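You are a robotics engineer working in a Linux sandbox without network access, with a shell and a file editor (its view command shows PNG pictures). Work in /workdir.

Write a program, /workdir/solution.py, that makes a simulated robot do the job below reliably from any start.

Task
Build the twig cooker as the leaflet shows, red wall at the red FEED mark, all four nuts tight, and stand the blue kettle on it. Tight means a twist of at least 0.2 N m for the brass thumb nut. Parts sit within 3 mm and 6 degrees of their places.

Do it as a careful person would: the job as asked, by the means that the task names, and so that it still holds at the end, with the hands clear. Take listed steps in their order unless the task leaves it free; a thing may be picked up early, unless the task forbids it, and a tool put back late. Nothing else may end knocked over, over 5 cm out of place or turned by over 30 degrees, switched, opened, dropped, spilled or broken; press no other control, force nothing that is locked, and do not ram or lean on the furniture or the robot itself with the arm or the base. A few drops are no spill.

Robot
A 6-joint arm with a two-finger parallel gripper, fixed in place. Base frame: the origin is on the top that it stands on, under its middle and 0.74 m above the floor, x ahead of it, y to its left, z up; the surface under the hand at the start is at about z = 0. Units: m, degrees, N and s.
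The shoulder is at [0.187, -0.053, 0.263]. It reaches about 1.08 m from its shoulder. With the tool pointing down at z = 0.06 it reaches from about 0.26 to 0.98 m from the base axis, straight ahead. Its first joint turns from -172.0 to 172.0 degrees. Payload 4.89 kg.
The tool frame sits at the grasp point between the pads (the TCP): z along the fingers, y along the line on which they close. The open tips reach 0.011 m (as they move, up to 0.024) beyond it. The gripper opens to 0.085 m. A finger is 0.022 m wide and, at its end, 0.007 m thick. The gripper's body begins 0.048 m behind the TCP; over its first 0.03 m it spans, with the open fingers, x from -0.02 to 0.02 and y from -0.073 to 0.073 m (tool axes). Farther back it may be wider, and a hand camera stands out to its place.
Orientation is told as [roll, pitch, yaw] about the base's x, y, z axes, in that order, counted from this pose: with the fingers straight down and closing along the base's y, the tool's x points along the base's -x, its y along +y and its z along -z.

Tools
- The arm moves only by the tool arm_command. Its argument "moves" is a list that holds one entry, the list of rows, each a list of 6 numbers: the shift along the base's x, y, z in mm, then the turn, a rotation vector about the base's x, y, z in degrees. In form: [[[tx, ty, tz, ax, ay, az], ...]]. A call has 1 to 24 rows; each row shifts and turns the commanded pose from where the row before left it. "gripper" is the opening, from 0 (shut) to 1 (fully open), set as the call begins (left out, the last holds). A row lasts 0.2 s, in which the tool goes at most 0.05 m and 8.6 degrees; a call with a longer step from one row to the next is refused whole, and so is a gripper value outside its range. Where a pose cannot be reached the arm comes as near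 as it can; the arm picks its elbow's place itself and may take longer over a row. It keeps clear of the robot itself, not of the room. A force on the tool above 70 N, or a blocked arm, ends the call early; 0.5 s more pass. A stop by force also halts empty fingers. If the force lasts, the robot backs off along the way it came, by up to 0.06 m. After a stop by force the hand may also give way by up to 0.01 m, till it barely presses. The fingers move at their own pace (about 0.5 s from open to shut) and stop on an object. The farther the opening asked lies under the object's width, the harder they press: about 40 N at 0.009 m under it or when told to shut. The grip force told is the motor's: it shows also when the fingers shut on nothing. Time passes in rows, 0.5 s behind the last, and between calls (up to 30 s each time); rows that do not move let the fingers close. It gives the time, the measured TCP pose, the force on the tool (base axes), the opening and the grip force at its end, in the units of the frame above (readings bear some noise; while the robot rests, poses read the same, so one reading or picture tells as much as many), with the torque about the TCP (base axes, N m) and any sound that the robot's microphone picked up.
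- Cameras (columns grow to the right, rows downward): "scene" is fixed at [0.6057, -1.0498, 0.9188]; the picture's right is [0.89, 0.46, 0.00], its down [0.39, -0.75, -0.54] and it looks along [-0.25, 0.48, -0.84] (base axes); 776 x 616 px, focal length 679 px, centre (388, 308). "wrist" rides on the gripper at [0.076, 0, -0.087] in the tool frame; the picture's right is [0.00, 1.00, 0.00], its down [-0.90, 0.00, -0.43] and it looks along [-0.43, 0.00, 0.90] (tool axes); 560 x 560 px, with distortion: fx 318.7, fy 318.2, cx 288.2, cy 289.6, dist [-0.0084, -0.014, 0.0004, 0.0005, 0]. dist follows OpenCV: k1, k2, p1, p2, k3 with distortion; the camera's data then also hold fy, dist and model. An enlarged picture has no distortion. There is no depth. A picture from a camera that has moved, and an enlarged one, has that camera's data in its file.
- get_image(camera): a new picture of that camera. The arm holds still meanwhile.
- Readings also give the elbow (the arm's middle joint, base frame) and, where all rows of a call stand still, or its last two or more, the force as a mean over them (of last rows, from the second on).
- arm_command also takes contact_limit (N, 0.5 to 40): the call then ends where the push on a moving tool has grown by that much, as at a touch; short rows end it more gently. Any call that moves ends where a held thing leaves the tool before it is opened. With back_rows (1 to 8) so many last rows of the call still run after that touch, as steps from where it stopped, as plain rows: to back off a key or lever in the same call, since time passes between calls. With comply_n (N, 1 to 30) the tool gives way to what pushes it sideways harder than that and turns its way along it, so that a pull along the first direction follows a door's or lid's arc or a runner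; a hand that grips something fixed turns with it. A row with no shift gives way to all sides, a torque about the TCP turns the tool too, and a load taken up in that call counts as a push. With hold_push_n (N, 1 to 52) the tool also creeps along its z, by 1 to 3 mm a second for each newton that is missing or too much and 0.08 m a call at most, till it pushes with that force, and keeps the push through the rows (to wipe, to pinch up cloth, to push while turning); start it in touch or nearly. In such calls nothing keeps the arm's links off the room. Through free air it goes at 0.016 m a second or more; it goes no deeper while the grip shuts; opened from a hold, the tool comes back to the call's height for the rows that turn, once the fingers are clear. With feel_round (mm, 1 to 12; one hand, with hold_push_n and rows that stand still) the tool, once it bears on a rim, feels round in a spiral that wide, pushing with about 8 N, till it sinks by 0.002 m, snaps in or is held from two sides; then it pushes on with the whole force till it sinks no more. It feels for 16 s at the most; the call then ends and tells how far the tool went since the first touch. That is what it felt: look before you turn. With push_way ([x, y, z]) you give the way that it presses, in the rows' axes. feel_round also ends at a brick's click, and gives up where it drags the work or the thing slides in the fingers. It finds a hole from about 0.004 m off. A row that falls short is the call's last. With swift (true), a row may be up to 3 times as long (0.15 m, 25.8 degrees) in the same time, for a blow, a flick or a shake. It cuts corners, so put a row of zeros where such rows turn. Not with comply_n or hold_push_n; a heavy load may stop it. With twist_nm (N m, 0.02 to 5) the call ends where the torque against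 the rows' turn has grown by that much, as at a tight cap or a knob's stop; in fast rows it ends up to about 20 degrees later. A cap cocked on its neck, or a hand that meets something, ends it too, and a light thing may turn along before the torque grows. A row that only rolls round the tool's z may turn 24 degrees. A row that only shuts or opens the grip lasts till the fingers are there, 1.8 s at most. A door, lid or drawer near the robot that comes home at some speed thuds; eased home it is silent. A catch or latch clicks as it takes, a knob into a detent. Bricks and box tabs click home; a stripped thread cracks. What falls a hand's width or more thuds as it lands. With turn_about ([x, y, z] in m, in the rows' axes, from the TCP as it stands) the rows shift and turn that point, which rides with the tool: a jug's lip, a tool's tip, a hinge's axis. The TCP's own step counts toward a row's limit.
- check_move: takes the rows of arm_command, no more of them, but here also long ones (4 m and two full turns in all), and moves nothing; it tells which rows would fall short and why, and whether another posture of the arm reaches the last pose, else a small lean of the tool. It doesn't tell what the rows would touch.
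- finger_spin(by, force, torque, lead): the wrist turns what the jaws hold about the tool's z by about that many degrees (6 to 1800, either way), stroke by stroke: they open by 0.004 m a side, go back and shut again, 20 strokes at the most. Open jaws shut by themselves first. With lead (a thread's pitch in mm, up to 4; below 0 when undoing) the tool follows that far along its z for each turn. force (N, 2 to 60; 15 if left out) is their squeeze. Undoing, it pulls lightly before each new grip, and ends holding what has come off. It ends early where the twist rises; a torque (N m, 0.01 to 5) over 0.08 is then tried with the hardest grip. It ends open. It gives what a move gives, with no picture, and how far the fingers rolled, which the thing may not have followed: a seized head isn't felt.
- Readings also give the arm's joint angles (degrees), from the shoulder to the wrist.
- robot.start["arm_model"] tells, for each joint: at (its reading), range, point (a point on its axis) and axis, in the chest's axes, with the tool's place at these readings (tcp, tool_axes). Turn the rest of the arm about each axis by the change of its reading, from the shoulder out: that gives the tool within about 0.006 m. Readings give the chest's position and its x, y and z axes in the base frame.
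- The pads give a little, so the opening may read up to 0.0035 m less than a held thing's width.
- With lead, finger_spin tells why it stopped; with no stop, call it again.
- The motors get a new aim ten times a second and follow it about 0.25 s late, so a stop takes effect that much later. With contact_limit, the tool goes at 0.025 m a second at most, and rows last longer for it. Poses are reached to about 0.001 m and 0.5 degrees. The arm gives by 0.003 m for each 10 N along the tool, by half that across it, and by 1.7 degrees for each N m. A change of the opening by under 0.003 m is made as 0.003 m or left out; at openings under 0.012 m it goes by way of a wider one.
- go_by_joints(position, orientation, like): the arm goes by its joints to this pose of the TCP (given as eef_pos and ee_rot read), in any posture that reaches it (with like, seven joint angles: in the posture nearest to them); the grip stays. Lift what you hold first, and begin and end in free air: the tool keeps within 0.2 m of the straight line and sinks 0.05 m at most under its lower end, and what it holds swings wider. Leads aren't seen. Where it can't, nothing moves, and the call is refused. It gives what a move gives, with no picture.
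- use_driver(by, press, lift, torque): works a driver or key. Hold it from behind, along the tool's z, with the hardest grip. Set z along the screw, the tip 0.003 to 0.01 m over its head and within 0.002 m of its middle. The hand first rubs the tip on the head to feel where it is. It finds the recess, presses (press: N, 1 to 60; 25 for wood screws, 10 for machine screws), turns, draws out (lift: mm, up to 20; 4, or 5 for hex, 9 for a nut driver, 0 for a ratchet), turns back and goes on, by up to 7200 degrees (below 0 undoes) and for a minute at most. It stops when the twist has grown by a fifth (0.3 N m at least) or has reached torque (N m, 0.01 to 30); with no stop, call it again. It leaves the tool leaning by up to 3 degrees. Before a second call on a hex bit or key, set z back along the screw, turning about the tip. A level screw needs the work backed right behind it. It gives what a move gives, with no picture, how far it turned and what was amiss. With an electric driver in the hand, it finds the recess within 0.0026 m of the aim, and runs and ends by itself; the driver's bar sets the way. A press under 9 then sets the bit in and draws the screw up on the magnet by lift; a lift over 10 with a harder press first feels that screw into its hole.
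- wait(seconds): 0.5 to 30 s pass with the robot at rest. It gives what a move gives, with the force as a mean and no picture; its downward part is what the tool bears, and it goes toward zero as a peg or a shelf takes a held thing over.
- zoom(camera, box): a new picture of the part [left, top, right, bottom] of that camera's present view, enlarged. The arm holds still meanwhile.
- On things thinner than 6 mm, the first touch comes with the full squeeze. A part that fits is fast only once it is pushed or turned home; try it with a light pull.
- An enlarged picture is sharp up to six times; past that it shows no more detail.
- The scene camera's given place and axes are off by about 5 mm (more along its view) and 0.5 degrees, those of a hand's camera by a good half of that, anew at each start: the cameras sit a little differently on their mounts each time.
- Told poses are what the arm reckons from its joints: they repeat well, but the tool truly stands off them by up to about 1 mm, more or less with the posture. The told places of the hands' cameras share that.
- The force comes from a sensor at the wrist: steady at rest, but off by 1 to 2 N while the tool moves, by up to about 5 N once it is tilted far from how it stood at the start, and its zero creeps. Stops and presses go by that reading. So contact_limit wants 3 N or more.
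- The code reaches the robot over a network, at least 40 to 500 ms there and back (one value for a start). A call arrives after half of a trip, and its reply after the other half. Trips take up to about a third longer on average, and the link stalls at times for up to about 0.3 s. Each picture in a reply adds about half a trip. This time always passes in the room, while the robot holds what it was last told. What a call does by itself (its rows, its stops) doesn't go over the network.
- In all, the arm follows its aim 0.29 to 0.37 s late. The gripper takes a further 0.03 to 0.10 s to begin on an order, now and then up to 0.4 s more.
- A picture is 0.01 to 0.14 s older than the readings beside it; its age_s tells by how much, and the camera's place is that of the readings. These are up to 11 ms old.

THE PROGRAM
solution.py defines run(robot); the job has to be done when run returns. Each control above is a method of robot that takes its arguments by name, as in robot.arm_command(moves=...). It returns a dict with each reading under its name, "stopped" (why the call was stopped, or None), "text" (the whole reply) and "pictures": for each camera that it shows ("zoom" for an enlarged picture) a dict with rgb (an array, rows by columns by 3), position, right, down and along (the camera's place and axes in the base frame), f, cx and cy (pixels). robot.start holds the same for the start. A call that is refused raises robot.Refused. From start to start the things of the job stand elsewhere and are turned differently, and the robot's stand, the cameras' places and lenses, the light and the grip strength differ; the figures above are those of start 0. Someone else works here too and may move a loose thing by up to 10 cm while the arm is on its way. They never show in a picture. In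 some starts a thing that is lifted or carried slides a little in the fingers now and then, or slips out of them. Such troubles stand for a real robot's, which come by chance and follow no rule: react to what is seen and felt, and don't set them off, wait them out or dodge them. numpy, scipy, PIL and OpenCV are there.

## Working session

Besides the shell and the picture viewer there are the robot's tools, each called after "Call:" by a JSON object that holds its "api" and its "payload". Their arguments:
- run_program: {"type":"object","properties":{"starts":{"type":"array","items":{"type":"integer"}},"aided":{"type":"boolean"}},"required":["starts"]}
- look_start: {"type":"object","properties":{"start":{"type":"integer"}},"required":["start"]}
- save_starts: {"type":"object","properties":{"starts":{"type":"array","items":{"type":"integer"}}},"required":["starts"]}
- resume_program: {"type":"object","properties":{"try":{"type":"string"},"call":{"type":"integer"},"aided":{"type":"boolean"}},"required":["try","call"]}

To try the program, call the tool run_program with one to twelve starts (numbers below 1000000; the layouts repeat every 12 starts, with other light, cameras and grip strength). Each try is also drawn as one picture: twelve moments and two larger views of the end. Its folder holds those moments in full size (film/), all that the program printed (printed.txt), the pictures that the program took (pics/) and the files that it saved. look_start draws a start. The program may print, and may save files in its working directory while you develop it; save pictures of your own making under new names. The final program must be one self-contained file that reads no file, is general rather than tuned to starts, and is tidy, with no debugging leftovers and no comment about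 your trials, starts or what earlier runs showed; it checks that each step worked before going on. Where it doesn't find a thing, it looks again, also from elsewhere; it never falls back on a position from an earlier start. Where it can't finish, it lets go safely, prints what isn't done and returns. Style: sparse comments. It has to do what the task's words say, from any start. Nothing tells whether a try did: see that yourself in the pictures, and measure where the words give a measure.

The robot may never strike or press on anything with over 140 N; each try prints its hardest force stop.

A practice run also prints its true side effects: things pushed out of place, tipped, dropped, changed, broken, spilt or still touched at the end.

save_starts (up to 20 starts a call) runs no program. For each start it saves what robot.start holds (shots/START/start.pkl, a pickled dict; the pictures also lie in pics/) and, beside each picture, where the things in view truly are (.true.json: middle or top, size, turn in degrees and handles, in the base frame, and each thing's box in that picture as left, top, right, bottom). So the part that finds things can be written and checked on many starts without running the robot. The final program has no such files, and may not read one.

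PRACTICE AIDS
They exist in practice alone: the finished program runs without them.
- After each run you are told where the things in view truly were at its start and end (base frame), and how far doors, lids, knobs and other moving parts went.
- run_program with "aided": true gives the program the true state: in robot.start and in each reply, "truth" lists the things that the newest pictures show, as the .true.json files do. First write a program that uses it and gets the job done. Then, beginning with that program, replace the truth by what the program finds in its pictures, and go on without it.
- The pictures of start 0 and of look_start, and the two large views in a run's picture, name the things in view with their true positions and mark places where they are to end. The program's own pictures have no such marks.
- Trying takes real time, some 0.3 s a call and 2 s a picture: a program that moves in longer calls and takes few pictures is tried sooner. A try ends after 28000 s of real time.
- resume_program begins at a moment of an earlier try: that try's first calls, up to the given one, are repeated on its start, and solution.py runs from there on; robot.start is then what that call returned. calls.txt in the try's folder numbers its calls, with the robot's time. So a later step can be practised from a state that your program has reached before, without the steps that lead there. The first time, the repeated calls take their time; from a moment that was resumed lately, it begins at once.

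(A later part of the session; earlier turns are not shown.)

Call:
{"api": "run_program", "payload": {"starts": [706,707,708,709,710,711], "aided": false}}

```text
start 706: the program ran to its end; ended at 1536 s after 641 calls; force stops 0; side effects: none; picture: runs/053_start706/film.png
truly, at the start (base frame, m): cooker hearth middle [0.293, -0.542, 0.065], turned 85.0 degrees; grooved post middle [0.319, -0.915, 0.062], turned 97.0 degrees; grooved post middle [0.313, -0.866, 0.062], turned 97.0 degrees; grooved post middle [0.25, -0.924, 0.062], turned 97.0 degrees; grooved post middle [0.243, -0.875, 0.062], turned 97.0 degrees; feed wall middle [0.361, -0.732, 0.06], turned 103.0 degrees; vented wall middle [0.312, -0.743, 0.06], turned 103.0 degrees; vented wall middle [0.263, -0.754, 0.06], turned 103.0 degrees; vented wall middle [0.215, -0.765, 0.06], turned 103.0 degrees; ash pan middle [0.42, -0.311, 0.012], turned 102.0 degrees; fire grate middle [0.456, -0.132, 0.014], turned 76.0 degrees; top plate middle [0.246, -0.288, 0.01], turned 95.0 degrees; pot bar middle [0.46, -0.71, 0.022], turned 103.0 degrees; pot bar middle [0.411, -0.721, 0.022], turned 103.0 degrees; blue billy kettle middle [0.198, -0.089, 0.06], turned -158.0 degrees; brass thumb nut middle [0.46, -0.611, 0.009], turned 82.0 degrees
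truly, at the end (base frame, m): cooker hearth middle [0.293, -0.541, 0.065], turned 85.0 degrees; grooved post middle [0.34, -0.61, 0.062], turned 85.0 degrees; grooved post middle [0.223, -0.469, 0.062], turned 85.0 degrees; grooved post middle [0.352, -0.481, 0.062], turned 85.0 degrees; grooved post middle [0.211, -0.598, 0.062], turned 85.0 degrees; feed wall middle [0.346, -0.546, 0.062], turned 85.0 degrees; vented wall middle [0.288, -0.475, 0.062], turned 175.0 degrees; vented wall middle [0.276, -0.604, 0.062], turned 175.0 degrees; ash pan middle [0.282, -0.54, 0.024], turned 74.0 degrees; fire grate middle [0.282, -0.54, 0.044], turned 84.0 degrees; top plate middle [0.282, -0.54, 0.121], turned 175.0 degrees; pot bar middle [0.282, -0.54, 0.135], turned 85.0 degrees; pot bar middle [0.282, -0.54, 0.135], turned 175.0 degrees; blue billy kettle middle [0.283, -0.529, 0.206], turned 86.0 degrees; brass thumb nut middle [0.341, -0.61, 0.124], turned 69.0 degrees; brass thumb nut middle [0.352, -0.481, 0.124], turned 66.0 degrees
the top plate is not where it was; trying again
The cooker is built and the kettle stands on it.

start 707: the program ran to its end; ended at 1206 s after 604 calls; force stops 0; side effects: none; picture: runs/053_start707/film.png
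truly, at the start (base frame, m): cooker hearth middle [0.305, -0.512, 0.065], turned 115.0 degrees; grooved post middle [0.371, -0.902, 0.062], turned 117.0 degrees; grooved post middle [0.348, -0.857, 0.062], turned 117.0 degrees; grooved post middle [0.308, -0.934, 0.062], turned 117.0 degrees; grooved post middle [0.286, -0.889, 0.062], turned 117.0 degrees; feed wall middle [0.343, -0.736, 0.06], turned 94.0 degrees; vented wall middle [0.293, -0.74, 0.06], turned 94.0 degrees; vented wall middle [0.244, -0.744, 0.06], turned 94.0 degrees; vented wall middle [0.194, -0.748, 0.06], turned 94.0 degrees; ash pan middle [0.44, -0.315, 0.012], turned 90.0 degrees; fire grate middle [0.456, -0.174, 0.014], turned 81.0 degrees; top plate middle [0.255, -0.282, 0.01], turned 96.0 degrees; pot bar middle [0.444, -0.728, 0.022], turned 94.0 degrees; pot bar middle [0.394, -0.732, 0.022], turned 94.0 degrees; blue billy kettle middle [0.214, -0.095, 0.06], turned 160.0 degrees; brass thumb nut middle [0.494, -0.617, 0.009], turned 97.0 degrees
truly, at the end (base frame, m): cooker hearth middle [0.305, -0.511, 0.065], turned 115.0 degrees; grooved post middle [0.326, -0.43, 0.062], turned 115.0 degrees; grooved post middle [0.382, -0.547, 0.062], turned 115.0 degrees; grooved post middle [0.209, -0.485, 0.062], turned 115.0 degrees; feed wall middle [0.354, -0.489, 0.062], turned 115.0 degrees; vented wall middle [0.268, -0.457, 0.062], turned 26.0 degrees; vented wall middle [0.324, -0.575, 0.062], turned 25.0 degrees; fire grate middle [0.295, -0.516, 0.044], turned 115.0 degrees; top plate middle [0.295, -0.517, 0.121], turned 25.0 degrees; pot bar middle [0.296, -0.517, 0.135], turned 116.0 degrees; pot bar middle [0.296, -0.517, 0.135], turned 25.0 degrees; blue billy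 kettle middle [0.291, -0.506, 0.206], turned 115.0 degrees; brass thumb nut middle [0.382, -0.547, 0.124], turned 78.0 degrees; brass thumb nut middle [0.326, -0.43, 0.124], turned 29.0 degrees; brass thumb nut middle [0.209, -0.485, 0.124], turned 61.0 degrees; cooker leaflet middle [0.022, -0.547, 0.133], turned 99.0 degrees
the ash pan is not where it was; trying again
The cooker is built and the kettle stands on it.

start 708: the program ran to its end; ended at 1298 s after 635 calls; force stops 0; side effects: none; picture: runs/053_start708/film.png
truly, at the start (base frame, m): cooker hearth middle [0.278, -0.517, 0.065], turned 85.0 degrees; grooved post middle [0.353, -0.955, 0.062], turned 62.0 degrees; grooved post middle [0.377, -0.911, 0.062], turned 62.0 degrees; grooved post middle [0.292, -0.922, 0.062], turned 62.0 degrees; grooved post middle [0.315, -0.878, 0.062], turned 62.0 degrees; feed wall middle [0.393, -0.727, 0.06], turned 86.0 degrees; vented wall middle [0.343, -0.723, 0.06], turned 86.0 degrees; vented wall middle [0.293, -0.719, 0.06], turned 86.0 degrees; vented wall middle [0.243, -0.715, 0.06], turned 86.0 degrees; ash pan middle [0.446, -0.292, 0.012], turned 84.0 degrees; fire grate middle [0.448, -0.118, 0.014], turned 95.0 degrees; top plate middle [0.239, -0.276, 0.01], turned 87.0 degrees; pot bar middle [0.493, -0.735, 0.022], turned 86.0 degrees; pot bar middle [0.444, -0.731, 0.022], turned 86.0 degrees; blue billy kettle middle [0.198, -0.107, 0.06], turned 167.0 degrees; brass thumb nut middle [0.503, -0.608, 0.009], turned 83.0 degrees
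truly, at the end (base frame, m): cooker hearth middle [0.278, -0.516, 0.065], turned 85.0 degrees; grooved post middle [0.326, -0.586, 0.062], turned -5.0 degrees; grooved post middle [0.337, -0.456, 0.062], turned 85.0 degrees; grooved post middle [0.196, -0.575, 0.062], turned 86.0 degrees; feed wall middle [0.332, -0.521, 0.062], turned 85.0 degrees; vented wall middle [0.272, -0.451, 0.062], turned 175.0 degrees; vented wall middle [0.262, -0.58, 0.062], turned 175.0 degrees; vented wall middle [0.201, -0.511, 0.062], turned 85.0 degrees; ash pan middle [0.266, -0.516, 0.024], turned 53.0 degrees; fire grate middle [0.267, -0.515, 0.044], turned 84.0 degrees; top plate middle [0.266, -0.515, 0.121], turned 85.0 degrees; pot bar middle [0.266, -0.514, 0.135], turned 85.0 degrees; pot bar middle [0.266, -0.515, 0.135], turned 175.0 degrees; blue billy kettle middle [0.268, -0.504, 0.206], turned 84.0 degrees; brass thumb nut middle [0.326, -0.586, 0.124], turned 42.0 degrees; brass thumb nut middle [0.337, -0.456, 0.124], turned 28.0 degrees
The cooker is built and the kettle stands on it.

start 709: the program ran to its end; ended at 1206 s after 616 calls; force stops 0; side effects: none; picture: runs/053_start709/film.png
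truly, at the start (base frame, m): cooker hearth middle [0.309, -0.528, 0.065], turned 75.0 degrees; grooved post middle [0.358, -0.946, 0.062], turned 81.0 degrees; grooved post middle [0.366, -0.897, 0.062], turned 81.0 degrees; grooved post middle [0.289, -0.936, 0.062], turned 81.0 degrees; grooved post middle [0.297, -0.886, 0.062], turned 81.0 degrees; feed wall middle [0.385, -0.761, 0.06], turned 92.0 degrees; vented wall middle [0.335, -0.763, 0.06], turned 92.0 degrees; vented wall middle [0.285, -0.764, 0.06], turned 92.0 degrees; vented wall middle [0.235, -0.766, 0.06], turned 92.0 degrees; ash pan middle [0.429, -0.313, 0.012], turned 73.0 degrees; fire grate middle [0.429, -0.127, 0.014], turned 85.0 degrees; top plate middle [0.261, -0.284, 0.01], turned 92.0 degrees; pot bar middle [0.486, -0.758, 0.022], turned 92.0 degrees; pot bar middle [0.436, -0.76, 0.022], turned 92.0 degrees; blue billy kettle middle [0.25, -0.092, 0.06], turned 161.0 degrees; brass thumb nut middle [0.496, -0.598, 0.009], turned 87.0 degrees
truly, at the end (base frame, m): cooker hearth middle [0.308, -0.527, 0.065], turned 75.0 degrees; grooved post middle [0.343, -0.604, 0.062], turned -14.0 degrees; grooved post middle [0.378, -0.479, 0.062], turned 74.0 degrees; grooved post middle [0.218, -0.57, 0.062], turned 74.0 degrees; feed wall middle [0.36, -0.541, 0.062], turned 75.0 degrees; vented wall middle [0.281, -0.588, 0.062], turned 165.0 degrees; vented wall middle [0.235, -0.508, 0.062], turned 75.0 degrees; ash pan middle [0.298, -0.525, 0.024], turned 40.0 degrees; fire grate middle [0.298, -0.524, 0.044], turned 75.0 degrees; top plate middle [0.297, -0.524, 0.121], turned 165.0 degrees; pot bar middle [0.298, -0.524, 0.135], turned 75.0 degrees; pot bar middle [0.298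, -0.524, 0.135], turned 164.0 degrees; blue billy kettle middle [0.301, -0.514, 0.206], turned 74.0 degrees; brass thumb nut middle [0.343, -0.604, 0.124], turned 44.0 degrees; brass thumb nut middle [0.378, -0.479, 0.124], turned 54.0 degrees; brass thumb nut middle [0.252, -0.445, 0.124], turned 72.0 degrees
The cooker is built and the kettle stands on it.

start 710: the program ran to its end; ended at 1338 s after 616 calls; force stops 0; side effects: none; picture: runs/053_start710/film.png
truly, at the start (base frame, m): cooker hearth middle [0.506, -0.31, 0.065], turned 8.0 degrees; grooved post middle [0.083, -0.489, 0.062], turned 9.0 degrees; grooved post middle [0.133, -0.481, 0.062], turned 9.0 degrees; grooved post middle [0.072, -0.42, 0.062], turned 9.0 degrees; grooved post middle [0.121, -0.412, 0.062], turned 9.0 degrees; feed wall middle [0.241, -0.401, 0.06], turned 3.0 degrees; vented wall middle [0.238, -0.351, 0.06], turned 3.0 degrees; vented wall middle [0.235, -0.302, 0.06], turned 3.0 degrees; vented wall middle [0.232, -0.252, 0.06], turned 3.0 degrees; ash pan middle [0.684, -0.443, 0.012], turned 2.0 degrees; fire grate middle [0.835, -0.45, 0.014], turned 12.0 degrees; top plate middle [0.713, -0.235, 0.01], turned -1.0 degrees; pot bar middle [0.246, -0.502, 0.022], turned 3.0 degrees; pot bar middle [0.243, -0.452, 0.022], turned 3.0 degrees; blue billy kettle middle [0.89, -0.28, 0.06], turned 72.0 degrees; brass thumb nut middle [0.36, -0.416, 0.009], turned 6.0 degrees
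truly, at the end (base frame, m): cooker hearth middle [0.505, -0.309, 0.065], turned 8.0 degrees; grooved post middle [0.577, -0.353, 0.062], turned 98.0 degrees; grooved post middle [0.449, -0.372, 0.062], turned 8.0 degrees; grooved post middle [0.559, -0.224, 0.062], turned 9.0 degrees; feed wall middle [0.513, -0.362, 0.062], turned 8.0 degrees; vented wall middle [0.569, -0.288, 0.062], turned -82.0 degrees; vented wall middle [0.439, -0.306, 0.062], turned -82.0 degrees; top plate middle [0.504, -0.299, 0.121], turned 8.0 degrees; pot bar middle [0.504, -0.298, 0.135], turned 8.0 degrees; pot bar middle [0.504, -0.298, 0.135], turned -82.0 degrees; blue billy kettle middle [0.514, -0.297, 0.206], turned 8.0 degrees; brass thumb nut middle [0.43, -0.243, 0.124], turned -37.0 degrees; brass thumb nut middle [0.559, -0.224, 0.124], turned -79.0 degrees; brass thumb nut middle [0.577, -0.353, 0.124], turned -36.0 degrees; brass thumb nut middle [0.448, -0.371, 0.124], turned -61.0 degrees; cooker leaflet middle [0.618, 0.017, 0.133], turned 3.0 degrees
the arm did not get to [ 0.715 -0.395  0.192]: stopped in row 6: the held thing left the tool; the commanded pose is now the measured one; trying again
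The cooker is built and the kettle stands on it.

start 711: the program ran to its end; ended at 1502 s after 702 calls; force stops 0; side effects: none; picture: runs/053_start711/film.png
truly, at the start (base frame, m): cooker hearth middle [0.554, 0.098, 0.065], turned 46.0 degrees; grooved post middle [0.329, -0.225, 0.062], turned 49.0 degrees; grooved post middle [0.362, -0.187, 0.062], turned 49.0 degrees; grooved post middle [0.276, -0.179, 0.062], turned 49.0 degrees; grooved post middle [0.309, -0.141, 0.062], turned 49.0 degrees; feed wall middle [0.419, -0.069, 0.06], turned 37.0 degrees; vented wall middle [0.389, -0.029, 0.06], turned 37.0 degrees; vented wall middle [0.359, 0.011, 0.06], turned 37.0 degrees; vented wall middle [0.329, 0.051, 0.06], turned 37.0 degrees; ash pan middle [0.821, 0.165, 0.012], turned 49.0 degrees; fire grate middle [0.872, 0.337, 0.014], turned 20.0 degrees; top plate middle [0.66, 0.303, 0.01], turned 48.0 degrees; pot bar middle [0.48, -0.15, 0.022], turned 37.0 degrees; pot bar middle [0.45, -0.11, 0.022], turned 37.0 degrees; blue billy kettle middle [0.728, 0.49, 0.06], turned 135.0 degrees; brass thumb nut middle [0.606, -0.088, 0.009], turned 35.0 degrees
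truly, at the end (base frame, m): 
the arm did not get to [0.547 0.105 0.21 ]: stopped in row 6: the held thing left the tool; the commanded pose is now the measured one; trying again
this is the other bar; trying again
this is the other bar; trying again
this is the other bar; trying again
this is the other bar; trying again
this is the other bar; trying again
this is the other bar; trying again
this is the other bar; trying again
this is the other bar; trying again
this is the other bar; trying again
this is the other bar; trying again
this is the other bar; trying again
this is the other bar; trying again
this is the other bar; trying again
this is the other bar; trying again
this is the other bar; trying again
this is the other bar; trying again
this is the other bar; trying again
this is the other bar; trying again
this is the other bar
giving up. Not done: bar with its notch up, bar with its notch down, kettle
```

View /workdir/runs/053_start711/film.png

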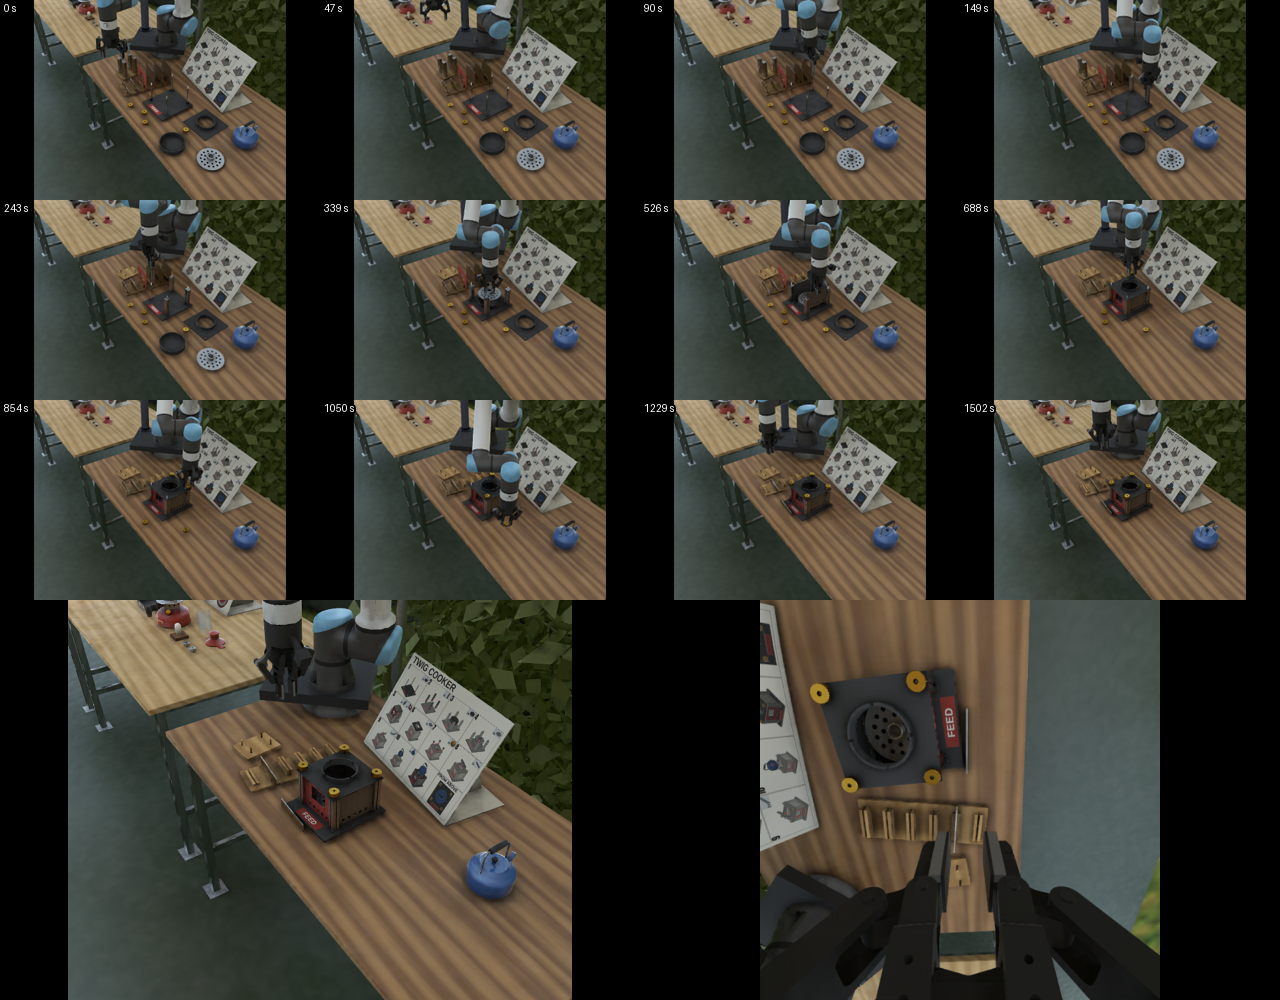

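```bash
cd /workdir && ls runs/053_start711 && cat runs/053_start711/printed.txt && wc -l runs/053_start711/calls.txt && tail -n 150 runs/053_start711/calls.txt | cut -c1-220; ls src dev; cat dev/pc.py
```

```text
calls.txt
film
film.png
pics
printed.txt
solution.py
the arm did not get to [0.547 0.105 0.21 ]: stopped in row 6: the held thing left the tool; the commanded pose is now the measured one; trying again
this is the other bar; trying again
this is the other bar; trying again
this is the other bar; trying again
this is the other bar; trying again
this is the other bar; trying again
this is the other bar; trying again
this is the other bar; trying again
this is the other bar; trying again
this is the other bar; trying again
this is the other bar; trying again
this is the other bar; trying again
this is the other bar; trying again
this is the other bar; trying again
this is the other bar; trying again
this is the other bar; trying again
this is the other bar; trying again
this is the other bar; trying again
this is the other bar; trying again
this is the other bar
giving up. Not done: bar with its notch up, bar with its notch down, kettle
702 runs/053_start711/calls.txt
553 1206.6 s get_image
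554 1209.3 s arm_command
555 1209.6 s get_image
556 1213.2 s arm_command
557 1213.5 s get_image
558 1216.8 s arm_command
559 1217.1 s get_image
560 1222.1 s arm_command
561 1223.5 s arm_command
562 1223.9 s zoom
563 1225.5 s arm_command
564 1227.5 s arm_command
565 1228.9 s arm_command
566 1229.2 s zoom
567 1230.8 s arm_command
568 1233.0 s arm_command
569 1234.4 s arm_command
570 1234.7 s zoom
571 1236.3 s arm_command
572 1238.3 s arm_command
573 1239.7 s arm_command
574 1240.0 s zoom
575 1249.3 s arm_command
576 1252.5 s arm_command
577 1252.8 s zoom
578 1257.0 s arm_command
579 1257.4 s zoom
580 1261.6 s arm_command
581 1261.9 s zoom
582 1267.8 s arm_command
583 1268.2 s zoom
584 1269.8 s arm_command
585 1272.6 s arm_command
586 1272.9 s zoom
587 1274.5 s arm_command
588 1276.5 s arm_command
589 1282.8 s arm_command
590 1283.2 s get_image
591 1287.1 s arm_command
592 1287.4 s get_image
593 1291.0 s arm_command
594 1291.3 s get_image
595 1294.3 s arm_command
596 1294.7 s get_image
597 1300.0 s arm_command
598 1301.4 s arm_command
599 1301.8 s zoom
600 1303.3 s arm_command
601 1305.3 s arm_command
602 1306.7 s arm_command
603 1307.0 s zoom
604 1308.7 s arm_command
605 1310.8 s arm_command
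606 1312.2 s arm_command
607 1312.6 s zoom
608 1314.2 s arm_command
609 1316.2 s arm_command
610 1317.5 s arm_command
611 1317.9 s zoom
612 1319.7 s arm_command
613 1324.5 s arm_command
614 1324.8 s get_image
615 1327.8 s arm_command
616 1328.2 s get_image
617 1331.8 s arm_command
618 1332.1 s get_image
619 1335.1 s arm_command
620 1335.4 s get_image
621 1341.0 s arm_command
622 1342.4 s arm_command
623 1342.7 s zoom
624 1344.3 s arm_command
625 1346.3 s arm_command
626 1347.7 s arm_command
627 1348.0 s zoom
628 1349.6 s arm_command
629 1351.8 s arm_command
630 1353.2 s arm_command
631 1353.5 s zoom
632 1355.1 s arm_command
633 1357.1 s arm_command
634 1358.5 s arm_command
635 1358.8 s zoom
636 1368.2 s arm_command
637 1371.4 s arm_command
638 1371.7 s zoom
639 1375.7 s arm_command
640 1376.0 s zoom
641 1380.2 s arm_command
642 1380.5 s zoom
643 1386.7 s arm_command
644 1387.0 s zoom
645 1388.6 s arm_command
646 1391.2 s arm_command
647 1391.5 s zoom
648 1393.1 s arm_command
649 1399.0 s arm_command
650 1400.6 s arm_command
651 1400.9 s zoom
652 1402.5 s arm_command
653 1405.1 s arm_command
654 1405.5 s zoom
655 1407.0 s arm_command
656 1412.9 s arm_command
657 1414.3 s arm_command
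658 1414.6 s zoom
659 1416.2 s arm_command
660 1418.9 s arm_command
661 1419.2 s zoom
662 1420.8 s arm_command
663 1426.6 s arm_command
664 1428.2 s arm_command
665 1428.5 s zoom
666 1430.1 s arm_command
667 1432.8 s arm_command
668 1433.1 s zoom
669 1434.7 s arm_command
670 1440.5 s arm_command
671 1442.0 s arm_command
672 1442.3 s zoom
673 1443.9 s arm_command
674 1446.5 s arm_command
675 1446.8 s zoom
676 1448.4 s arm_command
677 1454.3 s arm_command
678 1455.9 s arm_command
679 1456.2 s zoom
680 1457.8 s arm_command
681 1460.4 s arm_command
682 1460.8 s zoom
683 1462.3 s arm_command
684 1468.2 s arm_command
685 1469.6 s arm_command
686 1469.9 s zoom
687 1471.5 s arm_command
688 1474.3 s arm_command
689 1474.7 s zoom
690 1476.2 s arm_command
691 1482.1 s arm_command
692 1483.7 s arm_command
693 1484.0 s zoom
694 1485.6 s arm_command
695 1488.3 s arm_command
696 1488.6 s zoom
697 1490.2 s arm_command
698 1496.0 s arm_command
699 1497.4 s arm_command
700 1497.8 s zoom
701 1499.3 s arm_command
702 1501.5 s arm_command
dev:
base0.py
c1.py
creep.py
crop.py
cur.py
e1.py
e2.py
e3.py
e4.py
e5.py
ed.py
f1.py
fb.py
final_1.py
final_2.py
final_3.py
final_4.py
final_5.py
fix0.npy
fw.py
h_after.py
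h_bar.py
h_break.py
h_drop.py
h_nut.py
h_plate.py
h_pw.py
h_rack.py
h_shift.py
h_slip.py
h_stray.py
h_tr.py
inj.py
lg.py
m1.py
m2.py
m3.py
m4.py
m5.py
m6.py
m7.py
m8.py
m9.py
main.py
nz.py
off.py
ov.py
p1.py
pc.py
pcs.py
pn.py
pn2.py
pn3.py
probe.py
pt.py
r1.py
sh.py
sm.py
sol_012.py
st.py
t1.py
t10.py
t11.py
t12.py
t13.py
t14.py
t2.py
t3.py
t4.py
t5.py
t6.py
t7.py
t8.py
t9.py
u1.py
v0.py
vis.py

src:
a_geo.py
b_models.py
c_search.py
c_vision.py
d_arm.py
dev.py
e_parts.py
e_z_job.py
z_run.py
"""pc.py RUN call...: the program's pictures of these calls"""
import sys,glob,cv2,numpy as np
sys.path.insert(0,'/workdir/dev'); from ov import folder,sheet
def pics(run):
    run=folder(run)
    calls=[int(l.split()[0]) for l in open(run+'/calls.txt') if l.split()[-1] in ('zoom','get_image')]
    files=[f for f in sorted(glob.glob(run+'/pics/*.png'),key=lambda f:int(f.split('/')[-1].split('_')[0])) if not f.split('/')[-1].startswith('000')]
    assert len(calls)==len(files),(len(calls),len(files))
    return dict(zip(calls,files))
if __name__=='__main__':
    P=pics(sys.argv[1]); ims=[]
    for k in sys.argv[2:]:
        im=cv2.resize(np.clip(cv2.imread(P[int(k)])*1.6,0,255).astype('uint8'),(560,560)); cv2.putText(im,k,(4,16),0,.5,(0,255,255),1); ims.append(im)
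    sheet(ims)
```

```bash
cd /workdir && sed -n 1,470p solution.py
```

```text
"""Builds the twig cooker as its leaflet shows and stands the kettle on it.

Poses are 4 x 4 matrices in the base frame. A part's frame lies at the middle of its underside.
"""
import copy
from dataclasses import dataclass, replace
from functools import cache

import cv2
import numpy as np
from scipy.ndimage import gaussian_filter1d
from scipy.spatial import ConvexHull, KDTree
from scipy.spatial.transform import Rotation

UP = np.array([0.0, 0.0, 1.0])


class Trouble(Exception):
    """A step did not work."""


def pose(x=0.0, y=0.0, z=0.0, yaw=0.0, pitch=0.0, roll=0.0):
    T = np.eye(4)
    T[:3, :3] = Rotation.from_euler('xyz', [roll, pitch, yaw], degrees=True).as_matrix()
    T[:3, 3] = x, y, z
    return T


def nudge(v):
    T = np.eye(4)
    T[:3, :3] = cv2.Rodrigues(np.array(v[3:6], float))[0]
    T[:3, 3] = v[:3]
    return T


def moved(T, shift):
    T = T.copy()
    T[:3, 3] += shift
    return T


def apply(T, points):
    return np.asarray(points, float) @ T[:3, :3].T + T[:3, 3]


def turn_between(A, B):
    return Rotation.from_matrix(B[:3, :3] @ A[:3, :3].T).as_rotvec(degrees=True)


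def yaw_of(T):
    return np.degrees(np.arctan2(-T[0, 1], T[1, 1]))


def tilt_of(T):
    return np.degrees(np.arccos(np.clip(T[2, 2], -1, 1)))


def has_fallen(T):
    return tilt_of(T) > 15


def apart(A, B):
    return norm(A[:2, 3] - B[:2, 3])


def block(hx, hy, z0, z1, x=0.0, y=0.0):
    return np.array([[(x - hx, y - hy, z0), (x + hx, y + hy, z1)]])


def hidden(points, eye, boxes):
    rays, behind = points - eye + 1e-9, np.zeros(points.shape[:-1], bool)
    for low, high in boxes:
        a, b = (low - eye) / rays, (high - eye) / rays
        behind |= np.minimum(a, b).max(-1) < np.minimum(np.maximum(a, b).min(-1), 1)
    return behind


def filled(boxes, pitch=0.012):
    """Points that fill the boxes."""
    grids = [np.meshgrid(*(np.linspace(a, b, int((b - a) / pitch) + 2) for a, b in zip(*box))) for box in boxes]
    return np.vstack([np.reshape(grid, (3, -1)).T for grid in grids])


inv, norm = np.linalg.inv, np.linalg.norm
DOWN = np.diag([-1.0, 1.0, -1.0, 1.0])
CAMERA = pose(0.076, 0, -0.087, pitch=-25.5) @ pose(yaw=90)


def hand_boxes(width):
    """Boxes in the tool frame that hold the fingers, the body and (last) the camera."""
    tip, h = 0.024 - 0.013 * (max(width, 0) / 0.085) ** 2.5, width / 2
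    finger = [((-0.012, h, tip - 0.04), (0.012, h + 0.014, tip)),
              ((-0.016, h + 0.004, tip - 0.07), (0.016, h + 0.022, tip - 0.03)),
              ((-0.02, h * 0.6 + 0.001, -0.09), (0.02, h * 0.5 + 0.04, tip - 0.052)),
              ((-0.02, 0, -0.09), (0.02, 0.073, -0.054))]
    other = [((a[0], -b[1], a[2]), (b[0], -a[1], b[2])) for a, b in finger]
    rest = [((-0.056, -0.038, -0.24), (0.038, 0.038, -0.075)), ((0.04, -0.013, -0.13), (0.1, 0.013, -0.083))]
    return np.array(finger + other + rest)


def clearance(tool, width, points):
    boxes, q = hand_boxes(width), apply(inv(tool), points)
    q = q[norm(q, axis=1) < 0.2, None]
    return np.maximum(boxes[:, 0] - q, q - boxes[:, 1]).max(2).min(initial=1.0)


# Outlines. A row is a piece of edge: middle, run, outward direction, and the colour mix that is
# greater inside than outside (all zero: any contrast). They depend on the eye's place in the part's frame.

GREY, STEEL, RED, BRASS, BLUE, LIGHT, ANY = np.array(
    [(-0.7, 0, 0.7), (0, 0, 1), (0.45, -0.9, 0.45), (0, 0.7, -0.7), (-0.5, 0, 0.5), (0.8, 0.8, 0.4), (0, 0, 0)])
ROD, ROD_TOP, FLOOR, POST_TOP, PLATE_TOP, NUT_TOP = 0.065, 0.129, 0.012, 0.112, 0.1145, 0.1325
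RODS = [(-ROD, ROD), (ROD, ROD), (ROD, -ROD), (-ROD, -ROD)]


def line(a, b, out, hue, n):
    a, b = np.array(a, float), np.array(b, float)
    return np.c_[a + np.outer((np.arange(n) + 0.5) / n, b - a), np.tile(np.r_[(b - a) / n, out, hue], (n, 1))]


def ring(x, y, z, r, hue, n):
    a = (np.arange(n) + 0.5) * 2 * np.pi / n
    out = np.c_[np.cos(a), np.sin(a), 0 * a]
    return np.c_[out * r + (x, y, z), np.cross(UP, out) * 2 * np.pi * r / n, out, np.tile(hue, (n, 1))]


def rectangle(y, z, hx, hy, hue, nx, ny, part=0.9):
    sides = [line((-hx * part, y + s * hy, z), (hx * part, y + s * hy, z), (0, s, 0), hue, nx) for s in (1, -1)]
    ends = [line((s * hx, y - hy * part, z), (s * hx, y + hy * part, z), (s, 0, 0), hue, ny) for s in (1, -1)]
    return np.vstack(sides + ends)


def tube(a, b, r, hue, n, eye):
    a, b = np.array(a, float), np.array(b, float)
    out = np.cross(b - a, eye - a)
    out /= norm(out)
    return np.vstack([line(a + s * r * out, b + s * r * out, s * out, hue, n) for s in (1, -1)])


def facing(edges, eye):
    return ((eye - edges[:, :3]) * edges[:, 6:9]).sum(1) > 0


def lowered(edges, which, z):
    edges[which, 2] = z
    return edges


def turned(edges, T):
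    return np.c_[apply(T, edges[:, :3]), edges[:, 3:6] @ T[:3, :3].T, edges[:, 6:9] @ T[:3, :3].T, edges[:, 9:]]


def posed(model, T):
    return lambda eye: turned(model(apply(inv(T), eye)), T)


def silhouette(solids, hue, eye):
    """The common outline of convex solids, each given by its corners."""
    axes = np.linalg.svd([solids[0].mean(0) - eye])[2]

    def flat(points):
        q = (points - eye) @ axes.T
        return q[:, 1:] / q[:, :1]

    hulls, edges = [ConvexHull(flat(corners)) for corners in solids], []
    for corners, hull in zip(solids, hulls):
        for a, b in corners[hull.simplices]:
            out = np.cross(b - a, a - eye)
            out *= np.sign(out @ (a - corners.mean(0))) / norm(out)
            edges.append(line(a, b, out, hue, int(norm(b - a) / 0.004) + 1))
    edges = np.vstack(edges)
    depths = [(flat(edges[:, :3]) @ hull.equations[:, :2].T + hull.equations[:, 2]).max(1) for hull in hulls]
    return edges[np.min(depths, axis=0) > -1e-9]


def base_edges(eye):
    label = rectangle(-0.0931, FLOOR, 0.0452, 0.01315, RED, 20, 6)
    base = rectangle(-0.011, 0.01, 0.0881, 0.0991, GREY, 12, 12)
    return np.vstack([label, lowered(base, facing(base, eye), 0.005)])


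def rod_edges(eye):
    edges = []
    for x, y in RODS:
        top = ring(x, y, 0.1287, 0.0021, STEEL, 12)
        far = (eye - (x, y, 0)) @ top[:, 6:9].T < -0.03
        edges += [tube((x, y, 0.119), (x, y, 0.127), 0.003, STEEL, 4, eye), top[far]]
    return np.vstack(edges)


def hearth_edges(eye):
    return np.vstack([base_edges(eye), rod_edges(eye)])


def post_top():
    side = np.vstack([line((0.01, s * 0.0026, 0.1), (0.01, s * 0.009, 0.1), (1, 0, 0), STEEL, 2) for s in (1, -1)]
                     + [line((0.00325, -0.0025, 0.1), (0.00325, 0.0025, 0.1), (1, 0, 0), -STEEL, 2)])
    return np.vstack([turned(side, pose(yaw=a)) for a in (0, 90, 180, 270)])


def post_face(eye):
    face = [line((0.01, y, 0.002), (0.01, y, 0.098), (0, np.sign(y), 0), ANY, n)
            for y, n in ((-0.01, 16), (0.01, 16), (-0.0016, 8), (0.0016, 8))]
    face += [line((0.01, s * 0.0024, z), (0.01, s * 0.0092, z), (0, 0, 1), ANY, 4) for s in (1, -1) for z in (0, 0.1)]
    return turned(np.vstack(face), pose(yaw=90 * round(np.arctan2(eye[1], eye[0]) * 2 / np.pi)))


def post_edges(eye):
    return post_top() if eye[2] > 0.12 else post_face(eye)


def held_post_edges(eye):
    return np.vstack([post_face(eye), post_top()]) if eye[2] > 0.135 else post_face(eye)


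def fallen_post_edges(eye):
    """A post with a side up."""
    strips = [rectangle(y, 0.01, 0.05, 0.0042, STEEL, 12, 2) for y in (-0.0058, 0.0058)]
    return turned(np.vstack(strips), pose(z=0.05, pitch=90))


def pan_edges(eye):
    rim = ring(0, 0, 0.024, 0.0577, GREY, 48)
    return lowered(rim, facing(rim, eye), 0)


def pan_rim_edges(eye):
    return np.vstack([ring(0, 0, 0.024, 0.0577, ANY, 32), ring(0, 0, 0.024, 0.0547, -LIGHT, 40)])


def grate_edges(eye):
    holes = [ring(r * np.cos(a), r * np.sin(a), 0.009, 0.0042, -STEEL, 4)
             for n, r in ((14, 0.041), (8, 0.026)) for a in np.arange(n) * 2 * np.pi / n]
    return np.vstack([ring(0, 0, 0.009, 0.058, STEEL, 48)] + holes)


def sheet_edges(eye, hx, hy, top):
    """A sheet seen edge-on."""
    edges = [line((-hx * 0.9, s * hy, top), (hx * 0.9, s * hy, top), (0, s, 0), ANY, 20) for s in (1, -1)]
    if abs(eye[0]) > hx + 0.004:
        end = np.sign(eye[0]) * hx
        edges += [line((end, s * hy, 0), (end, s * hy, top), (0, s, 0), ANY, int(top / 0.02)) for s in (1, -1)]
    return np.vstack(edges)


def held_wall_edges(eye):
    return sheet_edges(eye, 0.0582, 0.00105, 0.099)


def held_bar_edges(eye):
    return sheet_edges(eye, 0.06, 0.0015, 0.024)


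def wall_edges(eye):
    return rectangle(0, 0.099, 0.0582, 0.00105, STEEL, 20, 2)


def feed_wall_edges(eye):
    top = rectangle(0, 0.099, 0.0582, 0.00105, RED, 20, 2)
    if abs(eye[1]) < 0.1 * eye[2]:
        return lowered(top, facing(top, eye) & (top[:, 7] != 0), 0)
    ends = [line((s * 0.0582, 0, 0.03), (s * 0.0582, 0, 0.096), (s, 0, 0), RED, 8) for s in (1, -1)]
    return np.vstack([top[top[:, 7] * eye[1] < 0], *ends])


def fallen_wall_edges(eye):
    ends = [line((s * 0.0582, 0, 0.005), (s * 0.0582, 0, 0.094), (s, 0, 0), GREY, 10) for s in (1, -1)]
    return np.vstack([line((-0.052, 0, 0), (0.052, 0, 0), (0, 0, -1), GREY, 12),
                      line((-0.052, 0, 0.0995), (0.052, 0, 0.0995), (0, 0, 1), STEEL, 12), *ends])


def plate_edges(eye):
    rim, flue = rectangle(0, 0.0022, 0.0781, 0.0781, GREY, 14, 14), ring(0, 0, 0, 0.0417, -GREY, 36)
    return np.vstack([lowered(rim, facing(rim, eye), 0), lowered(flue, facing(flue, eye), 0.019)])


def near_plate_edges(eye):
    rim, flue = rectangle(0, 0.0025, 0.078, 0.078, GREY, 14, 14), ring(0, 0, 0.0186, 0.04196, -LIGHT, 32)
    flue[facing(flue, eye), 9:] = ANY
    return np.vstack([lowered(rim, facing(rim, eye), 0), flue, ring(0, 0, 0.0186, 0.04585, LIGHT, 32)]
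                     + [ring(x, y, 0.0025, 0.00376, ANY, 6) for x, y in RODS])


def closed_edges(eye):
    """The cooker with its top plate on, in the hearth's frame."""
    return turned(near_plate_edges(eye - UP * POST_TOP)[:-24], pose(z=POST_TOP))


def nut_edges(eye):
    rim = ring(0, 0, 0.018, 0.01196, BRASS, 24)
    return np.vstack([rim[(rim[:, 6:9] @ eye < 0.06 * eye[2])], ring(0, 0, 0.018, 0.00333, -BRASS, 12)])


def fallen_nut_edges(eye):
    head = np.vstack([ring(0, 0, z, 0.0124, ANY, 20)[:, :3] for z in (0.008, 0.0174)])
    neck = np.vstack([ring(0, 0, z, 0.006, ANY, 20)[:, :3] for z in (0, 0.008)])
    edges, slant = [silhouette([head, neck], BRASS, eye)], (eye[2] - 0.009) / norm(eye)
    if abs(slant) > 0.4:
        edges.append(ring(0, 0, 0.018, 0.00333, -BRASS, 10) if slant > 0 else ring(0, 0, 0, 0.0041, -BRASS, 10))
    return np.vstack(edges)


def screwed_edges(eye):
    """The cooker with its nuts on, in the hearth's frame."""
    return np.vstack([turned(nut_edges(eye - (x, y, PLATE_TOP)), pose(x, y, PLATE_TOP)) for x, y in RODS])


def bar_edges(eye):
    return rectangle(0, 0.024, 0.06, 0.0015, STEEL, 20, 2)


def flat_bar_edges(eye):
    return rectangle(0, 0.003, 0.06, 0.012, STEEL, 20, 5)


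def notch(view, T, y, z):
    """How clearly a bar shows a gap in the middle of its length, along the line at y and z."""
    x = np.linspace(-0.009, 0.009, 37)
    shade = view.sample(view.project(apply(T, np.c_[x, 0 * x + y, 0 * x + z]))[None])[0].sum(1)
    even = np.linspace(shade[:5].mean(), shade[-5:].mean(), len(x))
    return np.sort(abs(shade / even - 1))[-4]


def kettle_edges(eye):
    body = ring(0, 0, 0.043, 0.0525, BLUE, 40)
    body[facing(body, eye), 9:] = ANY
    lid = ring(0, 0, 0.0643, 0.031, ANY, 20 if norm(eye) < 0.35 else 1)
    body = np.vstack([lowered(body, facing(body, eye), 0), lid])
    return np.vstack([body[~hidden(body[:, :3], eye, block(0.04, 0.008, 0.105, 0.119))],
                      tube((-0.021, 0, 0.112), (0.021, 0, 0.112), 0.0069, -STEEL, 8, eye),
                      tube((0.057, 0, 0.041), (0.067, 0, 0.055), 0.0055, BLUE, 4, eye)])


class View:
    """A picture with its camera's pose, and with the things that hide part of it."""

    def __init__(self, picture, mount=np.eye(4)):
        rgb = picture['rgb']
        self.f, self.centre = picture['f'], np.array([picture['cx'], picture['cy']]) - 0.5
        if picture.get('dist') is not None:
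            K = np.array([[self.f, 0, self.centre[0]], [0, self.f, self.centre[1]], [0, 0, 1]])
            told = K * [1, 1, 1]
            told[1, 1] = picture.get('fy', self.f)
            rgb = cv2.undistort(rgb, told, np.array(picture['dist'], float), None, K)
        self.rgb = rgb.astype(np.float32)
        u, _, vt = np.linalg.svd(np.c_[picture['right'], picture['down'], picture['along']])
        self.told = np.eye(4)
        self.told[:3, :3], self.told[:3, 3] = u @ vt, picture['position']
        self.camera, self.blinds = self.told @ mount, []

    def past(self, T, boxes):
        view = copy.copy(self)
        view.blinds = self.blinds + [(inv(T), boxes)]
        return view

    def project(self, points, camera=None):
        camera = self.camera if camera is None else camera
        q = (points - camera[:3, 3]) @ camera[:3, :3]
        return q[..., :2] / np.maximum(q[..., 2:], 1e-3) * self.f + self.centre

    def sample(self, uv):
        uv = uv.astype(np.float32)
        return cv2.remap(self.rgb, uv[..., 0], uv[..., 1], cv2.INTER_LINEAR, borderMode=cv2.BORDER_REPLICATE)

    def sees(self, points):
        uv = self.project(points)
        seen = ((uv > 4) & (uv < np.array(self.rgb.shape[1::-1]) - 5)).all(-1)
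        for back, boxes in self.blinds:
            seen &= ~hidden(apply(back, points), apply(back, self.camera[:3, 3]), boxes)
        return seen

    def outline(self, model, T):
        edges = model(apply(inv(T), self.camera[:3, 3]))
        return edges[self.sees(apply(T, edges[:, :3]))]

    def match(self, edges, T, reach, steps):
        """For each piece of edge: the best step in the picture, its normal and weight, how far it was sought, and
        a millimetre in pixels. It is sought within reach, and no farther than the steps of the pose would move it."""
        points = apply(T, edges[:, :3])
        millimetre = self.f / 1000 / norm(points - self.camera[:3, 3], axis=1)
        uv, run, out = (self.project(apply(T, edges[:, :3] + d)) for d in (0, edges[:, 3:6] / 2, edges[:, 6:9] * 1e-4))
        run -= uv
        normal = run[:, ::-1] * (1, -1) / (norm(run, axis=1, keepdims=True) + 1e-9)
        normal *= np.sign(((out - uv) * normal).sum(1, keepdims=True))
        stepped = np.array([self.project(apply(T @ nudge(step), edges[:, :3])) for step in np.diag(steps)])
        play = norm(((stepped - uv) * normal).sum(2), axis=0)
        near = np.maximum(np.minimum(reach * 1000 * millimetre, play), 2)
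        across, along = np.arange(-int(near.max()) - 5, int(near.max()) + 5.1, 0.5), np.linspace(-0.8, 0.8, 7)
        grid = uv[:, None, None] + across[:, None] * normal[:, None, None] + along[:, None, None] * run[:, None, None]
        profile = self.sample(grid.reshape(len(uv), -1, 2)).reshape(len(uv), len(along), -1, 3).mean(1)
        slope = -2 * gaussian_filter1d(profile, 1.8, axis=1, order=1)
        step = np.where(edges[:, 9:].any(1)[:, None], (slope * edges[:, None, 9:]).sum(2), norm(slope, axis=2) * 0.7)
        peak = (step[:, 1:-1] >= step[:, :-2]) & (step[:, 1:-1] > step[:, 2:])
        j = (peak * step[:, 1:-1].clip(0) ** 0.5 * np.exp(-(across[1:-1] / near[:, None]) ** 2)).argmax(1) + 1
        a, b, c = (step[np.arange(len(j)), j + k] for k in (-1, 0, 1))
        shift = across[j] + np.clip((a - c) / np.minimum(a - 2 * b + c, -1e-6) / 4, -0.5, 0.5)
        return uv + normal * shift[:, None], normal, np.clip((b - 1) / 3, 0, 1), near, millimetre


def fit(views, model, T, spread, reach=0.004, mount=None):
    """Lays a model's edges on the pictures' edges. spread: how far each of the pose's six freedoms may be off.

    Gives the pose and the share of the outline that was met; with mount, also fits the camera's mount.
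    """
    spread = np.r_[spread[:3], np.radians(spread[3:])]
    if mount is not None:
        spread = np.r_[spread, 0.003, 0.003, 0.005, 0.006, 0.006, 0.006]
    x, share = np.zeros(len(spread)), 0.0

    def misses(x):
        at, fix = T @ nudge(x * spread), None if mount is None else mount @ nudge((x * spread)[6:])
        gaps = [(view.project(apply(at, points), None if fix is None else view.told @ fix) - uv) * normal
                for view, points, uv, normal, *_ in found]
        return np.vstack(gaps).sum(1)

    for k in (1, 1, 0.6, 0.35, 0.2, 0.1, 0.1):
        at, found = T @ nudge(x * spread), []
        for view in views:
            edges = view.outline(model, at)
            if len(edges):
                found.append((view, edges[:, :3], *view.match(edges, at, reach * k, spread[:6] * 2.5 * k)))
        if sum(len(f[1]) for f in found) < 8:
            return (T, 0.0) if mount is None else (T, 0.0, mount)
        weight, near, millimetre = (np.concatenate([f[i] for f in found]) for i in (4, 5, 6))
        for _ in range(3):
            r = misses(x)
            J = np.array([(misses(x + d) - r) / 1e-3 for d in np.eye(len(x)) * 1e-3]).T
            w = weight / ((near / 3) ** 2 + r ** 2)
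            x -= np.linalg.solve(J.T * w @ J + np.eye(len(x)), J.T * w @ r + x)
        share = np.mean((abs(misses(x)) < np.maximum(1.5, 0.2 * millimetre)) & (weight > 0.2))
        if mount is not None:
            for view in views:
                view.camera = view.told @ mount @ nudge((x * spread)[6:])
    at = T @ nudge(x * spread)
    return (at, share) if mount is None else (at, share, mount @ nudge((x * spread)[6:]))


def search(views, model, area, half, period, count):
    """The upright poses where the model's outline, seen from above, best meets the pictures' edges.

    They lie within half (x, y) of the pose area, and their yaws span period degrees.
    """
    edges = model(np.array([0, 0.001, 10.0]))
    edges = edges[edges[:, 9:].any(1)]
    size = norm(edges[:, :2], axis=1).max()
    cell = np.clip(size / 36, 0.0015, 0.004)
    pad, (nx, ny) = int(size / cell) + 2, (2 * int(h / cell) + 1 for h in half)
    xs, ys = ((np.arange(n + 2 * pad) - n // 2 - pad) * cell for n in (nx, ny))

    @cache
    def slopes(z, hue):
        grid = apply(area, np.dstack(np.broadcast_arrays(xs, ys[:, None], z)))
        layers, eyes = [], np.zeros(grid.shape[:2], np.float32)
        for view in views:
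            seen = cv2.resize(view.sees(grid[::6, ::6]).astype(np.float32), eyes.shape[::-1]) > 0.99
            if seen.any():
                box = tuple(slice(i.min(), i.max() + 1) for i in np.nonzero(seen))
                top = cv2.GaussianBlur(view.sample(view.project(grid[box])) @ np.float32(hue), (0, 0), 0.7)
                gx, gy = (cv2.Sobel(top, -1, *d, scale=-0.125) for d in ((1, 0), (0, 1)))
                strength = np.hypot(gx, gy) + 1e-6
                layers.append((box, gx / strength, gy / strength, np.clip(strength / 5 - 0.2, 0, 1) * seen[box]))
                eyes += seen
        return layers, 255 / np.maximum(eyes, 1)

    @cache
    def response(z, hue, way):
        layers, scale = slopes(z, hue)
        total, c, s = np.zeros_like(scale), float(np.cos(way * np.pi / 8)), float(np.sin(way * np.pi / 8))
        for box, gx, gy, strength in layers:
            total[box] += cv2.dilate(np.clip((gx * c + gy * s) * 5 - 3.8, 0, 1) * strength, np.ones((2, 2)))
```

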